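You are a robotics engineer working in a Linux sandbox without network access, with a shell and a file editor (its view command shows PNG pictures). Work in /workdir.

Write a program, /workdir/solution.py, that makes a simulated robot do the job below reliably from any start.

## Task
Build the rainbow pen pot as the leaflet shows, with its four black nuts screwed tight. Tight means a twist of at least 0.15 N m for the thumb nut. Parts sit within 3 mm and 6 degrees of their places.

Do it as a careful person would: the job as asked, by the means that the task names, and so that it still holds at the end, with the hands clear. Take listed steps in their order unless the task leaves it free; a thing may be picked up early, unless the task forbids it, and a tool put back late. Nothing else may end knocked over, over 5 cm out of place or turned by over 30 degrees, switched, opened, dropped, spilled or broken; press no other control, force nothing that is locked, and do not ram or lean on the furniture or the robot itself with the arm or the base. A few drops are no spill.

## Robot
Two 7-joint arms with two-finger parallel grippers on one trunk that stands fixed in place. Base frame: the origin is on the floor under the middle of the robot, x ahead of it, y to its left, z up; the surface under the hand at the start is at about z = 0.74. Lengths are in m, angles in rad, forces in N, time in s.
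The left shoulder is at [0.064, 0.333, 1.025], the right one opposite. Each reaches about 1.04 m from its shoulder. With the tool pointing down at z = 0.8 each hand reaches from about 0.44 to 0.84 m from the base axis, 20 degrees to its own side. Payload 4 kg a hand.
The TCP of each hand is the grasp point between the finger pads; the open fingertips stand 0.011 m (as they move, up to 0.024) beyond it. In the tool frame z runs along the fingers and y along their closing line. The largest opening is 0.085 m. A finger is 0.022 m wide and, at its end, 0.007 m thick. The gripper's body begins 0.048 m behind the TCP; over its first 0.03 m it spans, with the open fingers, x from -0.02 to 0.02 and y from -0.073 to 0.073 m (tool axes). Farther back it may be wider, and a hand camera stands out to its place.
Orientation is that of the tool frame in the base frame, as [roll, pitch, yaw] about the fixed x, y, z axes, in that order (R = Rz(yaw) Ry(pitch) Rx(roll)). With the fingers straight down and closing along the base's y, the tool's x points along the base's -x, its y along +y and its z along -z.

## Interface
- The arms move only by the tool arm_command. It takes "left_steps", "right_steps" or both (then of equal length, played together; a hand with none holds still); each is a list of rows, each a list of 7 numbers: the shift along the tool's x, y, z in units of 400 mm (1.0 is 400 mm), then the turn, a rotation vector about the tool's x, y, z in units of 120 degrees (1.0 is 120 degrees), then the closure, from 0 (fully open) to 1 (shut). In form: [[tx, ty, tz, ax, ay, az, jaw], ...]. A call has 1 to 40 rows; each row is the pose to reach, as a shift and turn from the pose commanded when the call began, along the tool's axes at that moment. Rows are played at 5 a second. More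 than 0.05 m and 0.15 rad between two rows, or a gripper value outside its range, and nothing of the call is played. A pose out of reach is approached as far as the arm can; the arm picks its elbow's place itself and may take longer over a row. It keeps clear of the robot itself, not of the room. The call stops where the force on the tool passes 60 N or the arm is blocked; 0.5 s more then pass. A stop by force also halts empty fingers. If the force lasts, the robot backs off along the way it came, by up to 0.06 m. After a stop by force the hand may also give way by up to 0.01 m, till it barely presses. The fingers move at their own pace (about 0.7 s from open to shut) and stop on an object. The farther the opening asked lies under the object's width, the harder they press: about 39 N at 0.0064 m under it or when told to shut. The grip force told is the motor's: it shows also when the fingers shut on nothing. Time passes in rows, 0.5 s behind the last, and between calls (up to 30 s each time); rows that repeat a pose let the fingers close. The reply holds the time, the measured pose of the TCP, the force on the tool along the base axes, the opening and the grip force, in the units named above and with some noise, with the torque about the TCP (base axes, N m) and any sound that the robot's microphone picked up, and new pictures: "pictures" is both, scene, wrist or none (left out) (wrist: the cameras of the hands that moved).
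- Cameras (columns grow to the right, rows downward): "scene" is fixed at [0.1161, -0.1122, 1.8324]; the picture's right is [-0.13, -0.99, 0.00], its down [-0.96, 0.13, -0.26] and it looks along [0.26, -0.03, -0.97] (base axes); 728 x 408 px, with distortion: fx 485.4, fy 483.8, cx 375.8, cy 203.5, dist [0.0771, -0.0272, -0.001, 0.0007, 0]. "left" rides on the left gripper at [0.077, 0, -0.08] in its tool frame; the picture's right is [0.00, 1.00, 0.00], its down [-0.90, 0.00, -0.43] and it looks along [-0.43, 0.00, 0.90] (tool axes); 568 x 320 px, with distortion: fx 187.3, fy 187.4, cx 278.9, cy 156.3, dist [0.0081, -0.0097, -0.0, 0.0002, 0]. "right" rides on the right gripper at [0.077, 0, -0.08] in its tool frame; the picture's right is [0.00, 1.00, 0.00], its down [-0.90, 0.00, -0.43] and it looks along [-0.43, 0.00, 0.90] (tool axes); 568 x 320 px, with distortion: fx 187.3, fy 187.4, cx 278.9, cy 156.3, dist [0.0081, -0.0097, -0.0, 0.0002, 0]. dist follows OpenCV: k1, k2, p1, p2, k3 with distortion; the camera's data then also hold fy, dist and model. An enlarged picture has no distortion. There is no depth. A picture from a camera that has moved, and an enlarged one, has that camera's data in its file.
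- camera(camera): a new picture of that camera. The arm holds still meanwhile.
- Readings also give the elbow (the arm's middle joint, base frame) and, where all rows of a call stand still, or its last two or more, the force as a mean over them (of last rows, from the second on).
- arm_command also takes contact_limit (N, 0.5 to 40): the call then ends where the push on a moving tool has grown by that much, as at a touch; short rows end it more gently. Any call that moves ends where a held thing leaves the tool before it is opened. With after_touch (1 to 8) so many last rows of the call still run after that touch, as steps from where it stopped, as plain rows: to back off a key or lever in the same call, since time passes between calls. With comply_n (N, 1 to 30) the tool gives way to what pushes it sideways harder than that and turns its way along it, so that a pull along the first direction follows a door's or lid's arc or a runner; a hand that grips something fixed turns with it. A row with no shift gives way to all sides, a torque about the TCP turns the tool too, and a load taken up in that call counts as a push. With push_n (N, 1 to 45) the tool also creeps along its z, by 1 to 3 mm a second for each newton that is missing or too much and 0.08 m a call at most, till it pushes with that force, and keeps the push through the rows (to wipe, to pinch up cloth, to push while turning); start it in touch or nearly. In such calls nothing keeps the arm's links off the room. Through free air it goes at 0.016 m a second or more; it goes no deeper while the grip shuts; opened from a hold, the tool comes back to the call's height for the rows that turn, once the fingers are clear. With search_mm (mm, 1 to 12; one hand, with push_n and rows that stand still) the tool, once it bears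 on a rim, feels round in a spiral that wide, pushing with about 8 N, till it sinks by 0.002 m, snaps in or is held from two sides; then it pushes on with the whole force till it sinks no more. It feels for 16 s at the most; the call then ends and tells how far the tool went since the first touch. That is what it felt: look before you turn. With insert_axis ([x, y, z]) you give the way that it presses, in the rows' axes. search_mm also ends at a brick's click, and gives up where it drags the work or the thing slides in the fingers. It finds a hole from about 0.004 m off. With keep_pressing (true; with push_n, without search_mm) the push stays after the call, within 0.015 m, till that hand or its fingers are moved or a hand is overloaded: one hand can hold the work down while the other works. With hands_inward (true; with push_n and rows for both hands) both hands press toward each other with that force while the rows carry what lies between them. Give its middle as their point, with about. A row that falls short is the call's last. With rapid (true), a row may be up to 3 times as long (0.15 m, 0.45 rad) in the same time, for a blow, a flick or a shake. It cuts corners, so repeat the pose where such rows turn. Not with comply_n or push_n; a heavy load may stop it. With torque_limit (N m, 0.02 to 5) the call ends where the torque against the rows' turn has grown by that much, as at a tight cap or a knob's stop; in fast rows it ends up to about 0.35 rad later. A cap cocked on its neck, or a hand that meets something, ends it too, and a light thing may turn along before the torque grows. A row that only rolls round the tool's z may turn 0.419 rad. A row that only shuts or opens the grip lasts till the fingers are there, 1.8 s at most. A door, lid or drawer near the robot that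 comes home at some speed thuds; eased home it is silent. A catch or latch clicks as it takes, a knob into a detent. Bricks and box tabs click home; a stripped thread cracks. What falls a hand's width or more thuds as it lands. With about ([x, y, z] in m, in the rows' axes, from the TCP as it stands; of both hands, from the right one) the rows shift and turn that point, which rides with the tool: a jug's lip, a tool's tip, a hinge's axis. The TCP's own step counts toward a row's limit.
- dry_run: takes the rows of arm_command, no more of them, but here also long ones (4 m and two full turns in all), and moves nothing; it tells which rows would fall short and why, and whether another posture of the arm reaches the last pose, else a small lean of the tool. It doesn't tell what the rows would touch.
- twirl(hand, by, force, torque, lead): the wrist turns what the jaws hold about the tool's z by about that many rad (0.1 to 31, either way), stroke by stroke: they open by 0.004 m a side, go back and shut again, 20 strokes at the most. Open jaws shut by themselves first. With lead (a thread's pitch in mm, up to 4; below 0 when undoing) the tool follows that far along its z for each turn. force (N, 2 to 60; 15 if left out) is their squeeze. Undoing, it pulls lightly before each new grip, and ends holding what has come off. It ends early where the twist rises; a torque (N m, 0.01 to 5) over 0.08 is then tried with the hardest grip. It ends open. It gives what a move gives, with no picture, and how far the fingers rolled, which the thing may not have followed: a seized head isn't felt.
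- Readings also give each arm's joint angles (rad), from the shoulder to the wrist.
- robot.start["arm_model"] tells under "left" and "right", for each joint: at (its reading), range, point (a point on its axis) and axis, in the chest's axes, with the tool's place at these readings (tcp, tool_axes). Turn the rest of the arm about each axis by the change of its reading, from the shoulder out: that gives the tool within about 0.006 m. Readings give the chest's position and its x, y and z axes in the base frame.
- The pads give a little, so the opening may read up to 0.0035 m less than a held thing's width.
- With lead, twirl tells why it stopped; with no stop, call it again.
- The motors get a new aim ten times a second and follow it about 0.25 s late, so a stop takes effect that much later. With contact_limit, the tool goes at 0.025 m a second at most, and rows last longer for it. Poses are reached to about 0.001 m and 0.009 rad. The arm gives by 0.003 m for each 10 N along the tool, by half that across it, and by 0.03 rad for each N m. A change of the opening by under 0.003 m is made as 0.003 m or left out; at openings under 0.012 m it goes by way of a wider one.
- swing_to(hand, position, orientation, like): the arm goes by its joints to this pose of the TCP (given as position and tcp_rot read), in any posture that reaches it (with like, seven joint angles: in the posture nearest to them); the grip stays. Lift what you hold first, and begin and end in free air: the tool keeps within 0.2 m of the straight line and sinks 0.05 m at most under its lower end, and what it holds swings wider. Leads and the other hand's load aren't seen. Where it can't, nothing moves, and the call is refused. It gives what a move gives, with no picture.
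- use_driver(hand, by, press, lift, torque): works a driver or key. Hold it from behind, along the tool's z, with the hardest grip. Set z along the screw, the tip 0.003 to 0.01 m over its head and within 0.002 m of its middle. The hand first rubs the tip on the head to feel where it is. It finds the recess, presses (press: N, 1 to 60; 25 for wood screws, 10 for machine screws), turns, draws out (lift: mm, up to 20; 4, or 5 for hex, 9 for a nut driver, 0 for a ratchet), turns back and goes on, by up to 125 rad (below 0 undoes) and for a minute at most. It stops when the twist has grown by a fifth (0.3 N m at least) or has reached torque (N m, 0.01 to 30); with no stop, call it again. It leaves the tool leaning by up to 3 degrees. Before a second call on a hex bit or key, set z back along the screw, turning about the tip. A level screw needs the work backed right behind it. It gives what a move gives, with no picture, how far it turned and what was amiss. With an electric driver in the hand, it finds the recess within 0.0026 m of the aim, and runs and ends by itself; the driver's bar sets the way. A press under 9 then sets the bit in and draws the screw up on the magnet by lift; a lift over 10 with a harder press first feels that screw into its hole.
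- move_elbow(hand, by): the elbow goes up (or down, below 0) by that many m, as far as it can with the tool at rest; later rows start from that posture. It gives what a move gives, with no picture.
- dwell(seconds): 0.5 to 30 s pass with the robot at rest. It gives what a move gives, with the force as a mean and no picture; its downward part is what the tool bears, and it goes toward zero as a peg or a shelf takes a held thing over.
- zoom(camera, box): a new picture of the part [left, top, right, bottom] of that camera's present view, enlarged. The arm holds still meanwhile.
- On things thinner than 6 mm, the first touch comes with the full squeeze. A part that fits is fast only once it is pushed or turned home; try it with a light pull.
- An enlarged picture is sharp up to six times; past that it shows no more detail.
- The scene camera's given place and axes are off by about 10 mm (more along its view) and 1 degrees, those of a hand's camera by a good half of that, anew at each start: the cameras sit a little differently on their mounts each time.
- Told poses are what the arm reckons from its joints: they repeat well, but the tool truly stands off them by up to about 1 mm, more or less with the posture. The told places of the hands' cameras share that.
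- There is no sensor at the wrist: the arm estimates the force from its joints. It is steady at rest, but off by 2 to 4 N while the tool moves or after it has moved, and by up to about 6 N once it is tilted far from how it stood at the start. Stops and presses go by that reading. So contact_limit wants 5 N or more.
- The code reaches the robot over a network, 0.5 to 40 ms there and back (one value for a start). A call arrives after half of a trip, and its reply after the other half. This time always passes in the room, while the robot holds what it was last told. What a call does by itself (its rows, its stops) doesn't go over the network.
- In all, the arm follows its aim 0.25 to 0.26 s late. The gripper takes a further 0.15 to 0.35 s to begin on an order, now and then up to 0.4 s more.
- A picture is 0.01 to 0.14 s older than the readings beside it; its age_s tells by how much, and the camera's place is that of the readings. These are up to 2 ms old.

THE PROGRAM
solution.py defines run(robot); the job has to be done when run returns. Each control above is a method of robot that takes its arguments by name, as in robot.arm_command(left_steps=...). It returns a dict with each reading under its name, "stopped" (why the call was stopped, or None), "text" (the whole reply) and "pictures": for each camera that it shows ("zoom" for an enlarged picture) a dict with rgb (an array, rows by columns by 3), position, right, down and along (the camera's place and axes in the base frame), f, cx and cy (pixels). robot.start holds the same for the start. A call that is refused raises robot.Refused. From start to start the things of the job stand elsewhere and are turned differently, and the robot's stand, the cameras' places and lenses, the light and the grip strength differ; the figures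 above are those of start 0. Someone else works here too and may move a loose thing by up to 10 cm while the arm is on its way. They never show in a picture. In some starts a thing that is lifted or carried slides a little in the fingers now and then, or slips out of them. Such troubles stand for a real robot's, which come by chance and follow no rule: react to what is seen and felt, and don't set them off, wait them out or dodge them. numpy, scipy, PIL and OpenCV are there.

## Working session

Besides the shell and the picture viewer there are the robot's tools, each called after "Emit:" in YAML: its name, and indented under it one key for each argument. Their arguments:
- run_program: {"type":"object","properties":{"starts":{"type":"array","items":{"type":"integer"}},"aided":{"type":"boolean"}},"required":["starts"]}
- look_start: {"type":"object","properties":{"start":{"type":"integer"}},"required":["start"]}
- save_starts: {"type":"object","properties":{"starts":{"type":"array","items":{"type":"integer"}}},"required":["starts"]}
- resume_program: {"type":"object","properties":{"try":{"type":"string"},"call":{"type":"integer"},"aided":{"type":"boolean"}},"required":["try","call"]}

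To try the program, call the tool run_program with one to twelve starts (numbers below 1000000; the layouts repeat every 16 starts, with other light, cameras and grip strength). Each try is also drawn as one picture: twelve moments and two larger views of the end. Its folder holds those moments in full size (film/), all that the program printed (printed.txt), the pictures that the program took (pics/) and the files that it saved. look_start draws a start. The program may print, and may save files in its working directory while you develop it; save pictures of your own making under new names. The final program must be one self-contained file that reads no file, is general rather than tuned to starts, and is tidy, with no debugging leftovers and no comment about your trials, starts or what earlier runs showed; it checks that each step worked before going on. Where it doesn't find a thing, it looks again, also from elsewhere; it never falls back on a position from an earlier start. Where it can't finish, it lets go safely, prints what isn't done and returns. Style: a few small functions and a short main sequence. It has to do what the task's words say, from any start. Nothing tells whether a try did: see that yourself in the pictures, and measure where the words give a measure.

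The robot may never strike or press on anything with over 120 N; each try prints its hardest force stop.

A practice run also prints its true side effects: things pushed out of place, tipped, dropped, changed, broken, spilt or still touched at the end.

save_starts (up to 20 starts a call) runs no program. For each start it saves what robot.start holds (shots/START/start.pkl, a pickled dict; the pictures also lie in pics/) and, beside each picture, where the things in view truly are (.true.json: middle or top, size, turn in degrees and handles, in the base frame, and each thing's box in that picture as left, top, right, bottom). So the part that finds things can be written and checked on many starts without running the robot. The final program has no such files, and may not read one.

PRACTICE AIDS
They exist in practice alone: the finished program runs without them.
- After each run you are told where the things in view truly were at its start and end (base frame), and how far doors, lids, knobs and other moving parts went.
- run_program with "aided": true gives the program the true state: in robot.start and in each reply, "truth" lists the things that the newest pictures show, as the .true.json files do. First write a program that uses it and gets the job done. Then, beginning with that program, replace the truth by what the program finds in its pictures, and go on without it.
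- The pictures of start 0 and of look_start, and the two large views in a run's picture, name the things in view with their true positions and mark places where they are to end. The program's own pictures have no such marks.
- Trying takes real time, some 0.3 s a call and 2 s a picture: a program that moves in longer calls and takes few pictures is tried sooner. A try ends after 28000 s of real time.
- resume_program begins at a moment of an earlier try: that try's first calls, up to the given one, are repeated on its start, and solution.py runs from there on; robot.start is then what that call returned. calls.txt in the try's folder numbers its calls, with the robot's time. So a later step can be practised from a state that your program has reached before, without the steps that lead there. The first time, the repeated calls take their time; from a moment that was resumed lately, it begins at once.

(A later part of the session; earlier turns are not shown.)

View /workdir/v/end032.png

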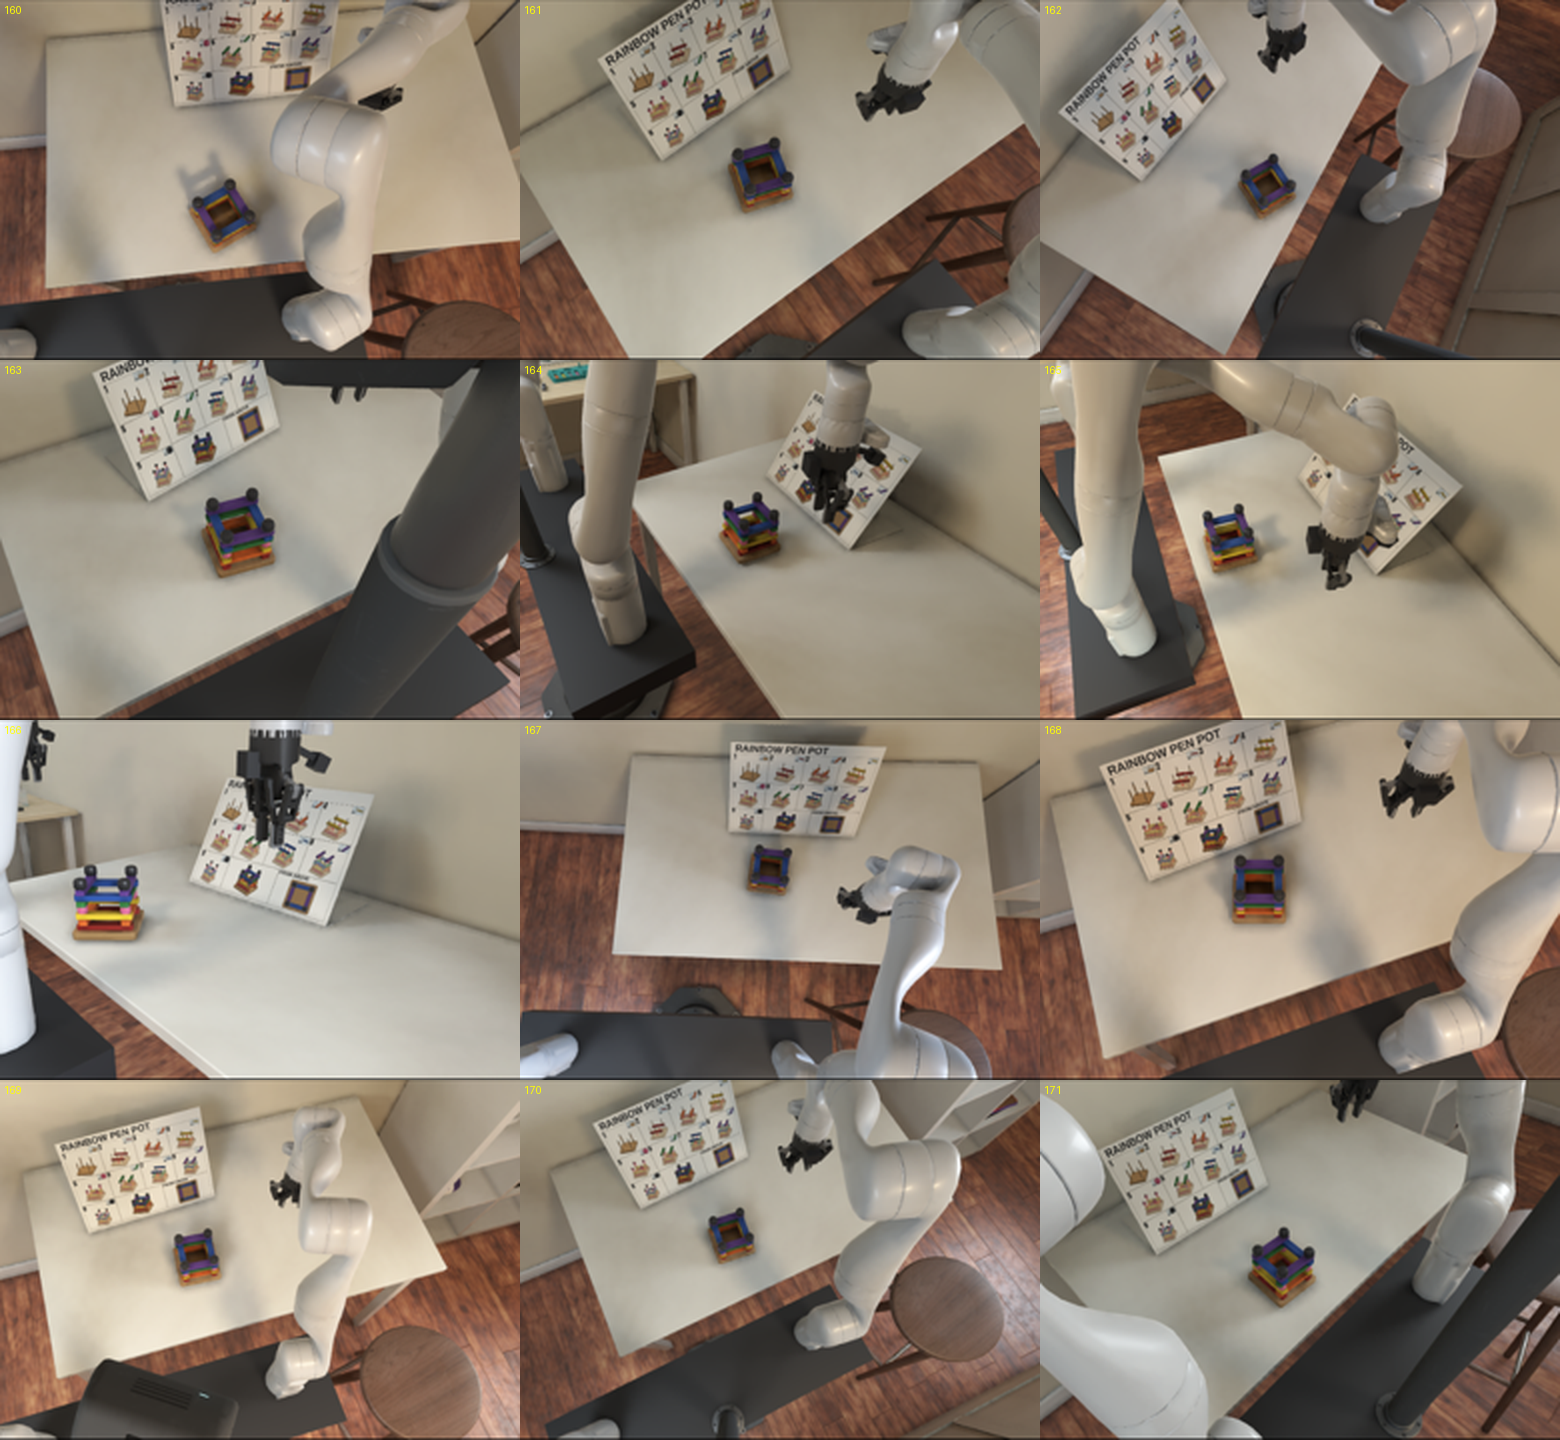

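Emit:
run_program:
  starts: [172,173,174,175,176,178,183,187,188,189,190,191]

```text
start 172: the program ran to its end; ended at 1759 s after 629 calls; force stops 0; side effects: none; picture: runs/033_start172/film.png
truly, at the start (base frame, m): pot base middle [0.499, -0.231, 0.798], turned -93.0 degrees; drilled stick middle [0.54, -0.349, 0.746], turned -174.0 degrees; drilled stick middle [0.704, 0.121, 0.746], turned -107.0 degrees; drilled stick middle [0.373, -0.388, 0.746], turned -28.0 degrees; drilled stick middle [0.371, -0.12, 0.746], turned -48.0 degrees; drilled stick middle [0.648, -0.587, 0.746], turned -155.0 degrees; drilled stick middle [0.43, -0.578, 0.746], turned 134.0 degrees; barrel bead middle [0.488, 0.071, 0.748], turned -88.0 degrees; barrel bead middle [0.597, 0.113, 0.748], turned 138.0 degrees; barrel bead middle [0.559, -0.069, 0.748], turned 47.0 degrees; barrel bead middle [0.536, 0.125, 0.748], turned -60.0 degrees; drilled stick middle [0.669, -0.29, 0.746], turned 66.0 degrees; drilled stick middle [0.395, 0.076, 0.746], turned -88.0 degrees; drilled stick middle [0.667, -0.063, 0.746], turned -112.0 degrees; drilled stick middle [0.503, 0.006, 0.746], turned 35.0 degrees; drilled stick middle [0.609, -0.481, 0.746], turned -174.0 degrees
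truly, at the end (base frame, m): pot base middle [0.494, -0.23, 0.798], turned 85.0 degrees; drilled stick middle [0.451, -0.227, 0.764], turned 84.0 degrees; drilled stick middle [0.536, -0.234, 0.764], turned -95.0 degrees; drilled stick middle [0.497, -0.188, 0.776], turned 175.0 degrees; drilled stick middle [0.49, -0.273, 0.776], turned -5.0 degrees; drilled stick middle [0.451, -0.226, 0.788], turned 85.0 degrees; drilled stick middle [0.536, -0.234, 0.788], turned 85.0 degrees; barrel bead middle [0.532, -0.277, 0.802], turned 44.0 degrees; barrel bead middle [0.54, -0.192, 0.802], turned -68.0 degrees; barrel bead middle [0.447, -0.269, 0.802], turned 98.0 degrees; barrel bead middle [0.455, -0.184, 0.802], turned -177.0 degrees; drilled stick middle [0.498, -0.188, 0.816], turned 175.0 degrees; drilled stick middle [0.49, -0.273, 0.816], turned -5.0 degrees; drilled stick middle [0.451, -0.226, 0.828], turned 85.0 degrees; drilled stick middle [0.536, -0.234, 0.828], turned -95.0 degrees; drilled stick middle [0.497, -0.187, 0.84], turned -5.0 degrees
The pot is built and its four nuts are tight.

start 173: the program ran to its end; ended at 1745 s after 621 calls; force stops 0; side effects: none; picture: runs/033_start173/film.png
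truly, at the start (base frame, m): pot base middle [0.518, -0.227, 0.798], turned -91.0 degrees; drilled stick middle [0.459, -0.579, 0.746], turned -88.0 degrees; drilled stick middle [0.392, -0.114, 0.746], turned -25.0 degrees; drilled stick middle [0.64, -0.513, 0.746], turned -161.0 degrees; drilled stick middle [0.427, -0.366, 0.746], turned 0.0 degrees; drilled stick middle [0.532, -0.427, 0.746], turned 78.0 degrees; drilled stick middle [0.682, -0.264, 0.746], turned -85.0 degrees; barrel bead middle [0.405, 0.001, 0.748], turned 97.0 degrees; barrel bead middle [0.526, 0.083, 0.748], turned -66.0 degrees; barrel bead middle [0.669, -0.142, 0.748], turned -58.0 degrees; barrel bead middle [0.427, 0.045, 0.748], turned 67.0 degrees; drilled stick middle [0.512, -0.085, 0.746], turned -121.0 degrees; drilled stick middle [0.614, 0.173, 0.746], turned -1.0 degrees; drilled stick middle [0.433, 0.142, 0.746], turned -6.0 degrees; drilled stick middle [0.623, -0.049, 0.746], turned 164.0 degrees; drilled stick middle [0.507, -0.672, 0.746], turned 103.0 degrees
truly, at the end (base frame, m): pot base middle [0.513, -0.229, 0.798], turned 85.0 degrees; drilled stick middle [0.517, -0.186, 0.764], turned 175.0 degrees; drilled stick middle [0.509, -0.271, 0.764], turned -5.0 degrees; drilled stick middle [0.471, -0.224, 0.776], turned 85.0 degrees; drilled stick middle [0.556, -0.232, 0.776], turned -94.0 degrees; drilled stick middle [0.516, -0.186, 0.788], turned 175.0 degrees; drilled stick middle [0.51, -0.271, 0.788], turned -5.0 degrees; barrel bead middle [0.559, -0.189, 0.802], turned -141.0 degrees; barrel bead middle [0.467, -0.267, 0.802], turned -25.0 degrees; barrel bead middle [0.474, -0.182, 0.802], turned 161.0 degrees; barrel bead middle [0.552,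 -0.275, 0.802], turned -169.0 degrees; drilled stick middle [0.556, -0.232, 0.816], turned 86.0 degrees; drilled stick middle [0.471, -0.225, 0.816], turned -95.0 degrees; drilled stick middle [0.516, -0.186, 0.828], turned 175.0 degrees; drilled stick middle [0.509, -0.271, 0.828], turned -5.0 degrees; drilled stick middle [0.556, -0.232, 0.84], turned 85.0 degrees
The pot is built and its four nuts are tight.

start 174: the program ran to its end; ended at 1799 s after 635 calls; force stops 0; side effects: none; picture: runs/033_start174/film.png
truly, at the start (base frame, m): pot base middle [0.53, -0.13, 0.798], turned -144.0 degrees; drilled stick middle [0.327, -0.237, 0.746], turned -100.0 degrees; drilled stick middle [0.663, -0.128, 0.746], turned 95.0 degrees; drilled stick middle [0.642, -0.346, 0.746], turned 148.0 degrees; drilled stick middle [0.354, 0.244, 0.746], turned -26.0 degrees; drilled stick middle [0.387, -0.349, 0.746], turned -19.0 degrees; drilled stick middle [0.495, -0.438, 0.746], turned -73.0 degrees; barrel bead middle [0.472, 0.19, 0.748], turned -89.0 degrees; barrel bead middle [0.552, 0.241, 0.748], turned 51.0 degrees; barrel bead middle [0.671, 0.244, 0.748], turned 166.0 degrees; barrel bead middle [0.368, 0.056, 0.748], turned 69.0 degrees; drilled stick middle [0.65, 0.035, 0.746], turned 124.0 degrees; drilled stick middle [0.522, 0.09, 0.746], turned -145.0 degrees; drilled stick middle [0.753, 0.173, 0.746], turned -57.0 degrees; drilled stick middle [0.421, 0.078, 0.746], turned -83.0 degrees; drilled stick middle [0.628, -0.452, 0.746], turned 10.0 degrees
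truly, at the end (base frame, m): pot base middle [0.489, -0.164, 0.798], turned 85.0 degrees; drilled stick middle [0.532, -0.167, 0.764], turned 85.0 degrees; drilled stick middle [0.446, -0.16, 0.764], turned -95.0 degrees; drilled stick middle [0.492, -0.121, 0.776], turned -5.0 degrees; drilled stick middle [0.485, -0.206, 0.776], turned 175.0 degrees; drilled stick middle [0.446, -0.16, 0.788], turned -95.0 degrees; drilled stick middle [0.531, -0.167, 0.788], turned -95.0 degrees; barrel bead middle [0.528, -0.21, 0.802], turned 42.0 degrees; barrel bead middle [0.45, -0.117, 0.802], turned 77.0 degrees; barrel bead middle [0.442, -0.202, 0.802], turned 114.0 degrees; barrel bead middle [0.535, -0.125, 0.802], turned -52.0 degrees; drilled stick middle [0.492, -0.121, 0.816], turned 175.0 degrees; drilled stick middle [0.485, -0.206, 0.816], turned -5.0 degrees; drilled stick middle [0.446, -0.16, 0.828], turned 85.0 degrees; drilled stick middle [0.531, -0.167, 0.828], turned 85.0 degrees; drilled stick middle [0.492, -0.12, 0.84], turned 175.0 degrees
The pot is built and its four nuts are tight.

start 175: the program ran to its end; ended at 1740 s after 587 calls; force stops 0; side effects: none; picture: runs/033_start175/film.png
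truly, at the start (base frame, m): pot base middle [0.418, -0.104, 0.798], turned -167.0 degrees; drilled stick middle [0.486, -0.519, 0.746], turned 178.0 degrees; drilled stick middle [0.568, 0.158, 0.746], turned 84.0 degrees; drilled stick middle [0.49, -0.311, 0.746], turned -4.0 degrees; drilled stick middle [0.335, 0.23, 0.746], turned -106.0 degrees; drilled stick middle [0.73, -0.466, 0.746], turned 87.0 degrees; drilled stick middle [0.349, -0.409, 0.746], turned 106.0 degrees; barrel bead middle [0.397, 0.284, 0.748], turned -123.0 degrees; barrel bead middle [0.5, 0.047, 0.748], turned -141.0 degrees; barrel bead middle [0.688, 0.051, 0.748], turned -30.0 degrees; barrel bead middle [0.529, -0.089, 0.748], turned 27.0 degrees; drilled stick middle [0.471, 0.231, 0.746], turned 171.0 degrees; drilled stick middle [0.591, -0.013, 0.746], turned -167.0 degrees; drilled stick middle [0.621, -0.108, 0.746], turned -113.0 degrees; drilled stick middle [0.431, 0.114, 0.746], turned 21.0 degrees; drilled stick middle [0.46, -0.37, 0.746], turned -10.0 degrees
truly, at the end (base frame, m): pot base middle [0.41, -0.104, 0.798], turned 14.0 degrees; drilled stick middle [0.4, -0.063, 0.764], turned 14.0 degrees; drilled stick middle [0.421, -0.145, 0.764], turned -166.0 degrees; drilled stick middle [0.369, -0.114, 0.776], turned -76.0 degrees; drilled stick middle [0.452, -0.093, 0.776], turned 105.0 degrees; drilled stick middle [0.421, -0.145, 0.788], turned 14.0 degrees; drilled stick middle [0.4, -0.062, 0.788], turned 15.0 degrees; barrel bead middle [0.462, -0.134, 0.802], turned 26.0 degrees; barrel bead middle [0.379, -0.155, 0.802], turned -80.0 degrees; barrel bead middle [0.441, -0.051, 0.802], turned 143.0 degrees; barrel bead middle [0.358, -0.073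, 0.802], turned -47.0 degrees; drilled stick middle [0.452, -0.093, 0.816], turned 104.0 degrees; drilled stick middle [0.369, -0.115, 0.816], turned 104.0 degrees; drilled stick middle [0.4, -0.062, 0.828], turned 14.0 degrees; drilled stick middle [0.421, -0.145, 0.828], turned -166.0 degrees; drilled stick middle [0.452, -0.093, 0.84], turned -76.0 degrees
The pot is built and its four nuts are tight.

start 176: the program ran to its end; ended at 1652 s after 528 calls; force stops 0; side effects: none; picture: runs/033_start176/film.png
truly, at the start (base frame, m): pot base middle [0.315, -0.173, 0.798], turned -155.0 degrees; drilled stick middle [0.395, -0.476, 0.746], turned -123.0 degrees; drilled stick middle [0.499, 0.085, 0.746], turned 175.0 degrees; drilled stick middle [0.532, -0.19, 0.746], turned -86.0 degrees; drilled stick middle [0.339, -0.032, 0.746], turned -5.0 degrees; drilled stick middle [0.279, -0.554, 0.746], turned -25.0 degrees; drilled stick middle [0.308, -0.306, 0.746], turned -16.0 degrees; barrel bead middle [0.467, 0.147, 0.748], turned -4.0 degrees; barrel bead middle [0.479, -0.113, 0.748], turned 99.0 degrees; barrel bead middle [0.415, 0.219, 0.748], turned -101.0 degrees; barrel bead middle [0.266, 0.05, 0.748], turned -165.0 degrees; drilled stick middle [0.328, 0.212, 0.746], turned 62.0 degrees; drilled stick middle [0.344, 0.085, 0.746], turned 124.0 degrees; drilled stick middle [0.541, -0.034, 0.746], turned -43.0 degrees; drilled stick middle [0.223, 0.032, 0.746], turned -94.0 degrees; drilled stick middle [0.456, -0.263, 0.746], turned -79.0 degrees
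truly, at the end (base frame, m): pot base middle [0.314, -0.174, 0.798], turned 21.0 degrees; drilled stick middle [0.299, -0.134, 0.764], turned 21.0 degrees; drilled stick middle [0.329, -0.213, 0.764], turned 21.0 degrees; drilled stick middle [0.274, -0.189, 0.776], turned 111.0 degrees; drilled stick middle [0.354, -0.158, 0.776], turned -68.0 degrees; drilled stick middle [0.299, -0.133, 0.788], turned -159.0 degrees; drilled stick middle [0.329, -0.214, 0.788], turned -159.0 degrees; barrel bead middle [0.289, -0.229, 0.802], turned 65.0 degrees; barrel bead middle [0.259, -0.149, 0.802], turned 8.0 degrees; barrel bead middle [0.369, -0.198, 0.802], turned 36.0 degrees; barrel bead middle [0.338, -0.118, 0.802], turned 40.0 degrees; drilled stick middle [0.274, -0.189, 0.816], turned -69.0 degrees; drilled stick middle [0.354, -0.158, 0.816], turned -69.0 degrees; drilled stick middle [0.299, -0.134, 0.828], turned -159.0 degrees; drilled stick middle [0.329, -0.214, 0.828], turned 21.0 degrees; drilled stick middle [0.353, -0.158, 0.84], turned -69.0 degrees
The pot is built and its four nuts are tight.

start 178: the program ran to its end; ended at 1575 s after 516 calls; force stops 0; side effects: none; picture: runs/033_start178/film.png
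truly, at the start (base frame, m): pot base middle [0.359, -0.22, 0.798], turned -118.0 degrees; drilled stick middle [0.29, -0.526, 0.746], turned 85.0 degrees; drilled stick middle [0.717, 0.066, 0.746], turned -151.0 degrees; drilled stick middle [0.522, -0.332, 0.746], turned -120.0 degrees; drilled stick middle [0.631, 0.137, 0.746], turned 175.0 degrees; drilled stick middle [0.629, -0.572, 0.746], turned 169.0 degrees; drilled stick middle [0.361, -0.404, 0.746], turned 4.0 degrees; barrel bead middle [0.349, -0.057, 0.748], turned 125.0 degrees; barrel bead middle [0.304, 0.128, 0.748], turned -117.0 degrees; barrel bead middle [0.291, -0.044, 0.748], turned 68.0 degrees; barrel bead middle [0.489, -0.132, 0.748], turned 157.0 degrees; drilled stick middle [0.652, -0.015, 0.746], turned -11.0 degrees; drilled stick middle [0.443, 0.063, 0.746], turned -53.0 degrees; drilled stick middle [0.581, -0.091, 0.746], turned -143.0 degrees; drilled stick middle [0.461, -0.044, 0.746], turned 26.0 degrees; drilled stick middle [0.488, -0.465, 0.746], turned 150.0 degrees
truly, at the end (base frame, m): pot base middle [0.345, -0.214, 0.798], turned 58.0 degrees; drilled stick middle [0.368, -0.178, 0.764], turned -32.0 degrees; drilled stick middle [0.323, -0.251, 0.764], turned -32.0 degrees; drilled stick middle [0.309, -0.192, 0.776], turned 58.0 degrees; drilled stick middle [0.381, -0.237, 0.776], turned 58.0 degrees; drilled stick middle [0.323, -0.251, 0.788], turned -32.0 degrees; drilled stick middle [0.368, -0.178, 0.788], turned 148.0 degrees; barrel bead middle [0.331, -0.155, 0.802], turned -37.0 degrees; barrel bead middle [0.359, -0.274, 0.802], turned -24.0 degrees; barrel bead middle [0.404, -0.201, 0.802], turned -122.0 degrees; barrel bead middle [0.286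, -0.228, 0.802], turned 102.0 degrees; drilled stick middle [0.309, -0.191, 0.816], turned 58.0 degrees; drilled stick middle [0.381, -0.237, 0.816], turned 58.0 degrees; drilled stick middle [0.368, -0.178, 0.828], turned -32.0 degrees; drilled stick middle [0.323, -0.25, 0.828], turned 148.0 degrees; drilled stick middle [0.308, -0.191, 0.84], turned 58.0 degrees
The pot is built and its four nuts are tight.

start 183: the program ran to its end; ended at 1697 s after 575 calls; force stops 0; side effects: none; picture: runs/033_start183/film.png
truly, at the start (base frame, m): pot base middle [0.619, -0.26, 0.798], turned -90.0 degrees; drilled stick middle [0.468, -0.49, 0.746], turned 111.0 degrees; drilled stick middle [0.761, 0.166, 0.746], turned -162.0 degrees; drilled stick middle [0.607, -0.392, 0.746], turned 166.0 degrees; drilled stick middle [0.442, -0.218, 0.746], turned -93.0 degrees; drilled stick middle [0.592, -0.6, 0.746], turned -15.0 degrees; drilled stick middle [0.454, -0.371, 0.746], turned -3.0 degrees; barrel bead middle [0.477, 0.07, 0.748], turned -23.0 degrees; barrel bead middle [0.716, -0.173, 0.748], turned -35.0 degrees; barrel bead middle [0.658, -0.09, 0.748], turned -75.0 degrees; barrel bead middle [0.568, 0.052, 0.748], turned 138.0 degrees; drilled stick middle [0.715, -0.014, 0.746], turned -49.0 degrees; drilled stick middle [0.401, 0.061, 0.746], turned 112.0 degrees; drilled stick middle [0.555, -0.133, 0.746], turned 16.0 degrees; drilled stick middle [0.557, -0.006, 0.746], turned 11.0 degrees; drilled stick middle [0.715, -0.421, 0.746], turned 74.0 degrees
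truly, at the end (base frame, m): pot base middle [0.617, -0.26, 0.798], turned 90.0 degrees; drilled stick middle [0.618, -0.217, 0.764], turned -1.0 degrees; drilled stick middle [0.617, -0.303, 0.764], turned 0.0 degrees; drilled stick middle [0.66, -0.26, 0.776], turned 89.0 degrees; drilled stick middle [0.575, -0.26, 0.776], turned 89.0 degrees; drilled stick middle [0.618, -0.217, 0.788], turned 180.0 degrees; drilled stick middle [0.617, -0.302, 0.788], turned 180.0 degrees; barrel bead middle [0.659, -0.303, 0.802], turned 111.0 degrees; barrel bead middle [0.575, -0.216, 0.802], turned -169.0 degrees; barrel bead middle [0.574, -0.302, 0.802], turned -2.0 degrees; barrel bead middle [0.66, -0.217, 0.802], turned -137.0 degrees; drilled stick middle [0.574, -0.259, 0.816], turned -91.0 degrees; drilled stick middle [0.66, -0.26, 0.816], turned -90.0 degrees; drilled stick middle [0.618, -0.217, 0.828], turned 179.0 degrees; drilled stick middle [0.617, -0.302, 0.828], turned 180.0 degrees; drilled stick middle [0.661, -0.259, 0.84], turned -91.0 degrees
The pot is built and its four nuts are tight.

start 187: the program ran to its end; ended at 1738 s after 560 calls; force stops 0; side effects: none; picture: runs/033_start187/film.png
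truly, at the start (base frame, m): pot base middle [0.335, -0.087, 0.798], turned 1.0 degrees; drilled stick middle [0.462, -0.522, 0.746], turned 127.0 degrees; drilled stick middle [0.337, 0.11, 0.746], turned 27.0 degrees; drilled stick middle [0.333, -0.58, 0.746], turned 71.0 degrees; drilled stick middle [0.614, 0.187, 0.746], turned 25.0 degrees; drilled stick middle [0.347, -0.267, 0.746], turned 7.0 degrees; drilled stick middle [0.331, 0.045, 0.746], turned 8.0 degrees; barrel bead middle [0.496, 0.161, 0.748], turned -121.0 degrees; barrel bead middle [0.424, 0.039, 0.748], turned -157.0 degrees; barrel bead middle [0.44, 0.158, 0.748], turned 11.0 degrees; barrel bead middle [0.442, -0.096, 0.748], turned 110.0 degrees; drilled stick middle [0.23, 0.051, 0.746], turned -75.0 degrees; drilled stick middle [0.43, 0.225, 0.746], turned -16.0 degrees; drilled stick middle [0.244, -0.234, 0.746], turned 113.0 degrees; drilled stick middle [0.25, 0.238, 0.746], turned 99.0 degrees; drilled stick middle [0.542, -0.197, 0.746], turned -88.0 degrees
truly, at the end (base frame, m): pot base middle [0.33, -0.085, 0.798], turned 178.0 degrees; drilled stick middle [0.332, -0.042, 0.764], turned -2.0 degrees; drilled stick middle [0.329, -0.128, 0.764], turned 178.0 degrees; drilled stick middle [0.373, -0.087, 0.776], turned 88.0 degrees; drilled stick middle [0.288, -0.084, 0.776], turned -92.0 degrees; drilled stick middle [0.332, -0.042, 0.788], turned 178.0 degrees; drilled stick middle [0.329, -0.128, 0.788], turned 178.0 degrees; barrel bead middle [0.289, -0.041, 0.802], turned 56.0 degrees; barrel bead middle [0.286, -0.126, 0.802], turned -111.0 degrees; barrel bead middle [0.371, -0.129, 0.802], turned 143.0 degrees; barrel bead middle [0.375, -0.044, 0.802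], turned -73.0 degrees; drilled stick middle [0.373, -0.086, 0.816], turned 88.0 degrees; drilled stick middle [0.288, -0.084, 0.816], turned -92.0 degrees; drilled stick middle [0.332, -0.042, 0.828], turned 178.0 degrees; drilled stick middle [0.329, -0.128, 0.828], turned 178.0 degrees; drilled stick middle [0.373, -0.086, 0.84], turned 88.0 degrees
The pot is built and its four nuts are tight.

start 188: the program ran to its end; ended at 1563 s after 520 calls; force stops 0; side effects: none; picture: runs/033_start188/film.png
truly, at the start (base frame, m): pot base middle [0.499, -0.231, 0.798], turned -93.0 degrees; drilled stick middle [0.54, -0.349, 0.746], turned -174.0 degrees; drilled stick middle [0.704, 0.121, 0.746], turned -107.0 degrees; drilled stick middle [0.373, -0.388, 0.746], turned -28.0 degrees; drilled stick middle [0.371, -0.12, 0.746], turned -48.0 degrees; drilled stick middle [0.648, -0.587, 0.746], turned -155.0 degrees; drilled stick middle [0.43, -0.578, 0.746], turned 134.0 degrees; barrel bead middle [0.488, 0.071, 0.748], turned -88.0 degrees; barrel bead middle [0.597, 0.113, 0.748], turned 138.0 degrees; barrel bead middle [0.559, -0.069, 0.748], turned 47.0 degrees; barrel bead middle [0.536, 0.125, 0.748], turned -60.0 degrees; drilled stick middle [0.669, -0.29, 0.746], turned 66.0 degrees; drilled stick middle [0.395, 0.076, 0.746], turned -88.0 degrees; drilled stick middle [0.667, -0.063, 0.746], turned -112.0 degrees; drilled stick middle [0.503, 0.006, 0.746], turned 35.0 degrees; drilled stick middle [0.609, -0.481, 0.746], turned -174.0 degrees
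truly, at the end (base frame, m): pot base middle [0.499, -0.236, 0.798], turned 81.0 degrees; drilled stick middle [0.506, -0.194, 0.764], turned -10.0 degrees; drilled stick middle [0.493, -0.279, 0.764], turned 171.0 degrees; drilled stick middle [0.542, -0.243, 0.776], turned -99.0 degrees; drilled stick middle [0.457, -0.229, 0.776], turned 80.0 degrees; drilled stick middle [0.492, -0.279, 0.788], turned -10.0 degrees; drilled stick middle [0.506, -0.194, 0.788], turned -10.0 degrees; barrel bead middle [0.535, -0.285, 0.802], turned 46.0 degrees; barrel bead middle [0.548, -0.201, 0.802], turned -86.0 degrees; barrel bead middle [0.45, -0.271, 0.802], turned 93.0 degrees; barrel bead middle [0.464, -0.187, 0.802], turned 152.0 degrees; drilled stick middle [0.457, -0.229, 0.816], turned -99.0 degrees; drilled stick middle [0.542, -0.244, 0.816], turned 81.0 degrees; drilled stick middle [0.507, -0.194, 0.828], turned -10.0 degrees; drilled stick middle [0.492, -0.278, 0.828], turned 171.0 degrees; drilled stick middle [0.457, -0.229, 0.84], turned 81.0 degrees
The pot is built and its four nuts are tight.

start 189: the program ran to its end; ended at 1665 s after 553 calls; force stops 0; side effects: none; picture: runs/033_start189/film.png
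truly, at the start (base frame, m): pot base middle [0.518, -0.227, 0.798], turned -91.0 degrees; drilled stick middle [0.459, -0.579, 0.746], turned -88.0 degrees; drilled stick middle [0.392, -0.114, 0.746], turned -25.0 degrees; drilled stick middle [0.64, -0.513, 0.746], turned -161.0 degrees; drilled stick middle [0.427, -0.366, 0.746], turned 0.0 degrees; drilled stick middle [0.532, -0.427, 0.746], turned 78.0 degrees; drilled stick middle [0.682, -0.264, 0.746], turned -85.0 degrees; barrel bead middle [0.405, 0.001, 0.748], turned 97.0 degrees; barrel bead middle [0.526, 0.083, 0.748], turned -66.0 degrees; barrel bead middle [0.669, -0.142, 0.748], turned -58.0 degrees; barrel bead middle [0.427, 0.045, 0.748], turned 67.0 degrees; drilled stick middle [0.512, -0.085, 0.746], turned -121.0 degrees; drilled stick middle [0.614, 0.173, 0.746], turned -1.0 degrees; drilled stick middle [0.433, 0.142, 0.746], turned -6.0 degrees; drilled stick middle [0.623, -0.049, 0.746], turned 164.0 degrees; drilled stick middle [0.507, -0.672, 0.746], turned 103.0 degrees
truly, at the end (base frame, m): pot base middle [0.505, -0.23, 0.798], turned 88.0 degrees; drilled stick middle [0.507, -0.187, 0.764], turned 178.0 degrees; drilled stick middle [0.504, -0.273, 0.764], turned -2.0 degrees; drilled stick middle [0.463, -0.228, 0.776], turned 88.0 degrees; drilled stick middle [0.548, -0.231, 0.776], turned -92.0 degrees; drilled stick middle [0.507, -0.187, 0.788], turned 177.0 degrees; drilled stick middle [0.504, -0.272, 0.788], turned -2.0 degrees; barrel bead middle [0.461, -0.271, 0.802], turned 142.0 degrees; barrel bead middle [0.464, -0.186, 0.802], turned 154.0 degrees; barrel bead middle [0.55, -0.189, 0.802], turned 69.0 degrees; barrel bead middle [0.546, -0.274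, 0.802], turned -162.0 degrees; drilled stick middle [0.548, -0.231, 0.816], turned 87.0 degrees; drilled stick middle [0.462, -0.228, 0.816], turned -93.0 degrees; drilled stick middle [0.507, -0.187, 0.828], turned 177.0 degrees; drilled stick middle [0.503, -0.272, 0.828], turned -2.0 degrees; drilled stick middle [0.548, -0.231, 0.84], turned 88.0 degrees
The pot is built and its four nuts are tight.

start 190: the program ran to its end; ended at 1690 s after 570 calls; force stops 0; side effects: none; picture: runs/033_start190/film.png
truly, at the start (base frame, m): pot base middle [0.53, -0.13, 0.798], turned -144.0 degrees; drilled stick middle [0.327, -0.237, 0.746], turned -100.0 degrees; drilled stick middle [0.663, -0.128, 0.746], turned 95.0 degrees; drilled stick middle [0.642, -0.346, 0.746], turned 148.0 degrees; drilled stick middle [0.354, 0.244, 0.746], turned -26.0 degrees; drilled stick middle [0.387, -0.349, 0.746], turned -19.0 degrees; drilled stick middle [0.495, -0.438, 0.746], turned -73.0 degrees; barrel bead middle [0.472, 0.19, 0.748], turned -89.0 degrees; barrel bead middle [0.552, 0.241, 0.748], turned 51.0 degrees; barrel bead middle [0.671, 0.244, 0.748], turned 166.0 degrees; barrel bead middle [0.368, 0.056, 0.748], turned 69.0 degrees; drilled stick middle [0.65, 0.035, 0.746], turned 124.0 degrees; drilled stick middle [0.522, 0.09, 0.746], turned -145.0 degrees; drilled stick middle [0.753, 0.173, 0.746], turned -57.0 degrees; drilled stick middle [0.421, 0.078, 0.746], turned -83.0 degrees; drilled stick middle [0.628, -0.452, 0.746], turned 10.0 degrees
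truly, at the end (base frame, m): pot base middle [0.522, -0.129, 0.798], turned 34.0 degrees; drilled stick middle [0.547, -0.164, 0.764], turned 34.0 degrees; drilled stick middle [0.499, -0.093, 0.764], turned -146.0 degrees; drilled stick middle [0.558, -0.105, 0.776], turned -56.0 degrees; drilled stick middle [0.487, -0.152, 0.776], turned 124.0 degrees; drilled stick middle [0.498, -0.093, 0.788], turned -146.0 degrees; drilled stick middle [0.546, -0.164, 0.788], turned -146.0 degrees; barrel bead middle [0.511, -0.188, 0.802], turned -15.0 degrees; barrel bead middle [0.463, -0.117, 0.802], turned -42.0 degrees; barrel bead middle [0.534, -0.069, 0.802], turned -26.0 degrees; barrel bead middle [0.581, -0.14, 0.802], turned -100.0 degrees; drilled stick middle [0.558, -0.105, 0.816], turned 124.0 degrees; drilled stick middle [0.487, -0.153, 0.816], turned -56.0 degrees; drilled stick middle [0.498, -0.093, 0.828], turned 34.0 degrees; drilled stick middle [0.546, -0.164, 0.828], turned 34.0 degrees; drilled stick middle [0.557, -0.105, 0.84], turned 124.0 degrees
The pot is built and its four nuts are tight.

start 191: the program ran to its end; ended at 1821 s after 637 calls; force stops 0; side effects: none; picture: runs/033_start191/film.png
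truly, at the start (base frame, m): pot base middle [0.418, -0.104, 0.798], turned -167.0 degrees; drilled stick middle [0.485, -0.519, 0.746], turned 178.0 degrees; drilled stick middle [0.568, 0.158, 0.746], turned 84.0 degrees; drilled stick middle [0.49, -0.311, 0.746], turned -4.0 degrees; drilled stick middle [0.335, 0.23, 0.746], turned -106.0 degrees; drilled stick middle [0.73, -0.467, 0.746], turned 87.0 degrees; drilled stick middle [0.349, -0.409, 0.746], turned 106.0 degrees; barrel bead middle [0.397, 0.284, 0.748], turned -123.0 degrees; barrel bead middle [0.5, 0.047, 0.748], turned -141.0 degrees; barrel bead middle [0.688, 0.05, 0.748], turned -30.0 degrees; barrel bead middle [0.529, -0.089, 0.748], turned 27.0 degrees; drilled stick middle [0.471, 0.231, 0.746], turned 171.0 degrees; drilled stick middle [0.591, -0.013, 0.746], turned -167.0 degrees; drilled stick middle [0.621, -0.108, 0.746], turned -113.0 degrees; drilled stick middle [0.431, 0.114, 0.746], turned 21.0 degrees; drilled stick middle [0.46, -0.37, 0.746], turned -10.0 degrees
truly, at the end (base frame, m): pot base middle [0.422, -0.111, 0.798], turned 0.0 degrees; drilled stick middle [0.422, -0.068, 0.764], turned 0.0 degrees; drilled stick middle [0.423, -0.154, 0.764], turned -180.0 degrees; drilled stick middle [0.379, -0.11, 0.776], turned -90.0 degrees; drilled stick middle [0.465, -0.11, 0.776], turned 90.0 degrees; drilled stick middle [0.422, -0.154, 0.788], turned 0.0 degrees; drilled stick middle [0.422, -0.068, 0.788], turned 0.0 degrees; barrel bead middle [0.465, -0.154, 0.802], turned 15.0 degrees; barrel bead middle [0.38, -0.154, 0.802], turned -93.0 degrees; barrel bead middle [0.465, -0.068, 0.802], turned 132.0 degrees; barrel bead middle [0.379, -0.068, 0.802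], turned -62.0 degrees; drilled stick middle [0.465, -0.11, 0.816], turned 90.0 degrees; drilled stick middle [0.379, -0.111, 0.816], turned 90.0 degrees; drilled stick middle [0.422, -0.068, 0.828], turned 0.0 degrees; drilled stick middle [0.422, -0.153, 0.828], turned -180.0 degrees; drilled stick middle [0.465, -0.11, 0.84], turned -90.0 degrees
The pot is built and its four nuts are tight.
```

```bash
cd /workdir; md5sum solution.py runs/033_start17[24]/solution.py
ls runs/033_start174 runs/033_start174/film; ls runs/033_start174/pics | head -8; ls runs/033_start174/pics | wc -l
python3 - <<'E'
from PIL import Image, ImageDraw
import glob,re
ims=[]
for d in sorted(glob.glob('runs/033_start*')):
    im=Image.open(d+'/film.png').convert('RGB')
    t=im.crop((1020,410,1280,590)).resize((520,360),Image.LANCZOS)
    ImageDraw.Draw(t).text((4,4),d[-3:],fill=(255,255,0)); ims.append(t)
W=Image.new('RGB',(520*3,360*4))
for i,t in enumerate(ims): W.paste(t,(520*(i%3),360*(i//3)))
W.save('v/end033.png')
for d in sorted(glob.glob('runs/03[23]_start*')):
    L=[l.split() for l in open(d+'/calls.txt')]
    obs=[(int(l[0]),l[3]) for l in L if l[3] in('camera','zoom')]
    s=''.join(k[0] for _,k in obs)
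    runs=[(obs[m.start()][0],len(m.group())) for m in re.finditer('c+',s)]
    tw=[round(float(b[1])-float(a[1])) for a,b in zip(L,L[1:]) if b[3]=='twirl']
    print(d[-3:],'zooms',s.count('z'),'wide-picture runs',runs[1:],'twirls',tw[4:] if d[5:8]=='033' else '')
E
```

```text
ef0d21548452d81d8cf8c82cb0f7f868  solution.py
ef0d21548452d81d8cf8c82cb0f7f868  runs/033_start172/solution.py
ef0d21548452d81d8cf8c82cb0f7f868  runs/033_start174/solution.py
runs/033_start174:
calls.txt
film
film.png
pics
printed.txt
solution.py

runs/033_start174/film:
00_0s.png
01_40s.png
02_120s.png
03_176s.png
04_245s.png
05_337s.png
06_530s.png
07_730s.png
08_996s.png
09_1242s.png
10_1586s.png
11_1799s.png
000_left.json
000_left.png
000_right.json
000_right.png
000_scene.json
000_scene.png
005_left.json
005_left.png
248
160 zooms 94 wide-picture runs [(114, 12), (171, 12), (372, 12)] twirls 
161 zooms 91 wide-picture runs [(372, 1)] twirls 
162 zooms 88 wide-picture runs [(92, 12)] twirls 
163 zooms 87 wide-picture runs [] twirls 
164 zooms 97 wide-picture runs [(312, 12), (370, 12)] twirls 
165 zooms 88 wide-picture runs [] twirls 
166 zooms 91 wide-picture runs [(58, 12)] twirls 
167 zooms 102 wide-picture runs [(62, 12), (204, 12), (429, 12)] twirls 
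168 zooms 92 wide-picture runs [] twirls 
169 zooms 93 wide-picture runs [] twirls 
170 zooms 94 wide-picture runs [(189, 12), (230, 12)] twirls 
171 zooms 91 wide-picture runs [] twirls 
172 zooms 106 wide-picture runs [(263, 12), (479, 12)] twirls [60, 67, 12, 60, 59, 12, 12, 60, 60, 13, 14, 59, 60, 12, 12]
173 zooms 94 wide-picture runs [(41, 12), (226, 12), (489, 12)] twirls [61, 60, 12, 12, 60, 59, 12, 13, 60, 59, 13, 6, 11, 59, 59, 13, 7, 12]
174 zooms 96 wide-picture runs [(218, 12), (465, 1)] twirls [61, 60, 12, 12, 60, 59, 12, 12, 59, 59, 13, 7, 12, 59, 60, 12, 14]
175 zooms 95 wide-picture runs [(40, 12)] twirls [60, 60, 12, 12, 60, 61, 12, 13, 62, 62, 12, 14, 13, 60, 60, 13, 12]
176 zooms 89 wide-picture runs [] twirls [61, 61, 13, 14, 60, 62, 13, 14, 12, 60, 67, 12, 60, 61, 12, 13]
178 zooms 87 wide-picture runs [] twirls [61, 61, 13, 12, 60, 60, 12, 12, 61, 68, 12, 13, 60, 59, 12, 12]
183 zooms 95 wide-picture runs [(60, 12)] twirls [59, 60, 12, 12, 59, 60, 12, 14, 60, 67, 13, 7, 12, 61, 60, 12, 13]
187 zooms 94 wide-picture runs [] twirls [62, 60, 12, 12, 60, 62, 12, 14, 60, 61, 12, 12, 62, 61, 12, 13]
188 zooms 96 wide-picture runs [] twirls [60, 60, 12, 14, 60, 59, 13, 13, 60, 60, 12, 12, 60, 59, 12, 12]
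189 zooms 90 wide-picture runs [(329, 12)] twirls [59, 60, 12, 12, 60, 60, 12, 14, 60, 61, 12, 14, 6, 13, 60, 59, 12, 13]
190 zooms 92 wide-picture runs [(111, 12)] twirls [60, 60, 12, 14, 59, 60, 12, 13, 60, 60, 12, 13, 60, 59, 12, 13]
191 zooms 101 wide-picture runs [(242, 12), (423, 12), (501, 1)] twirls [60, 60, 12, 12, 60, 60, 13, 12, 60, 60, 12, 14, 13, 60, 60, 12, 12]
```

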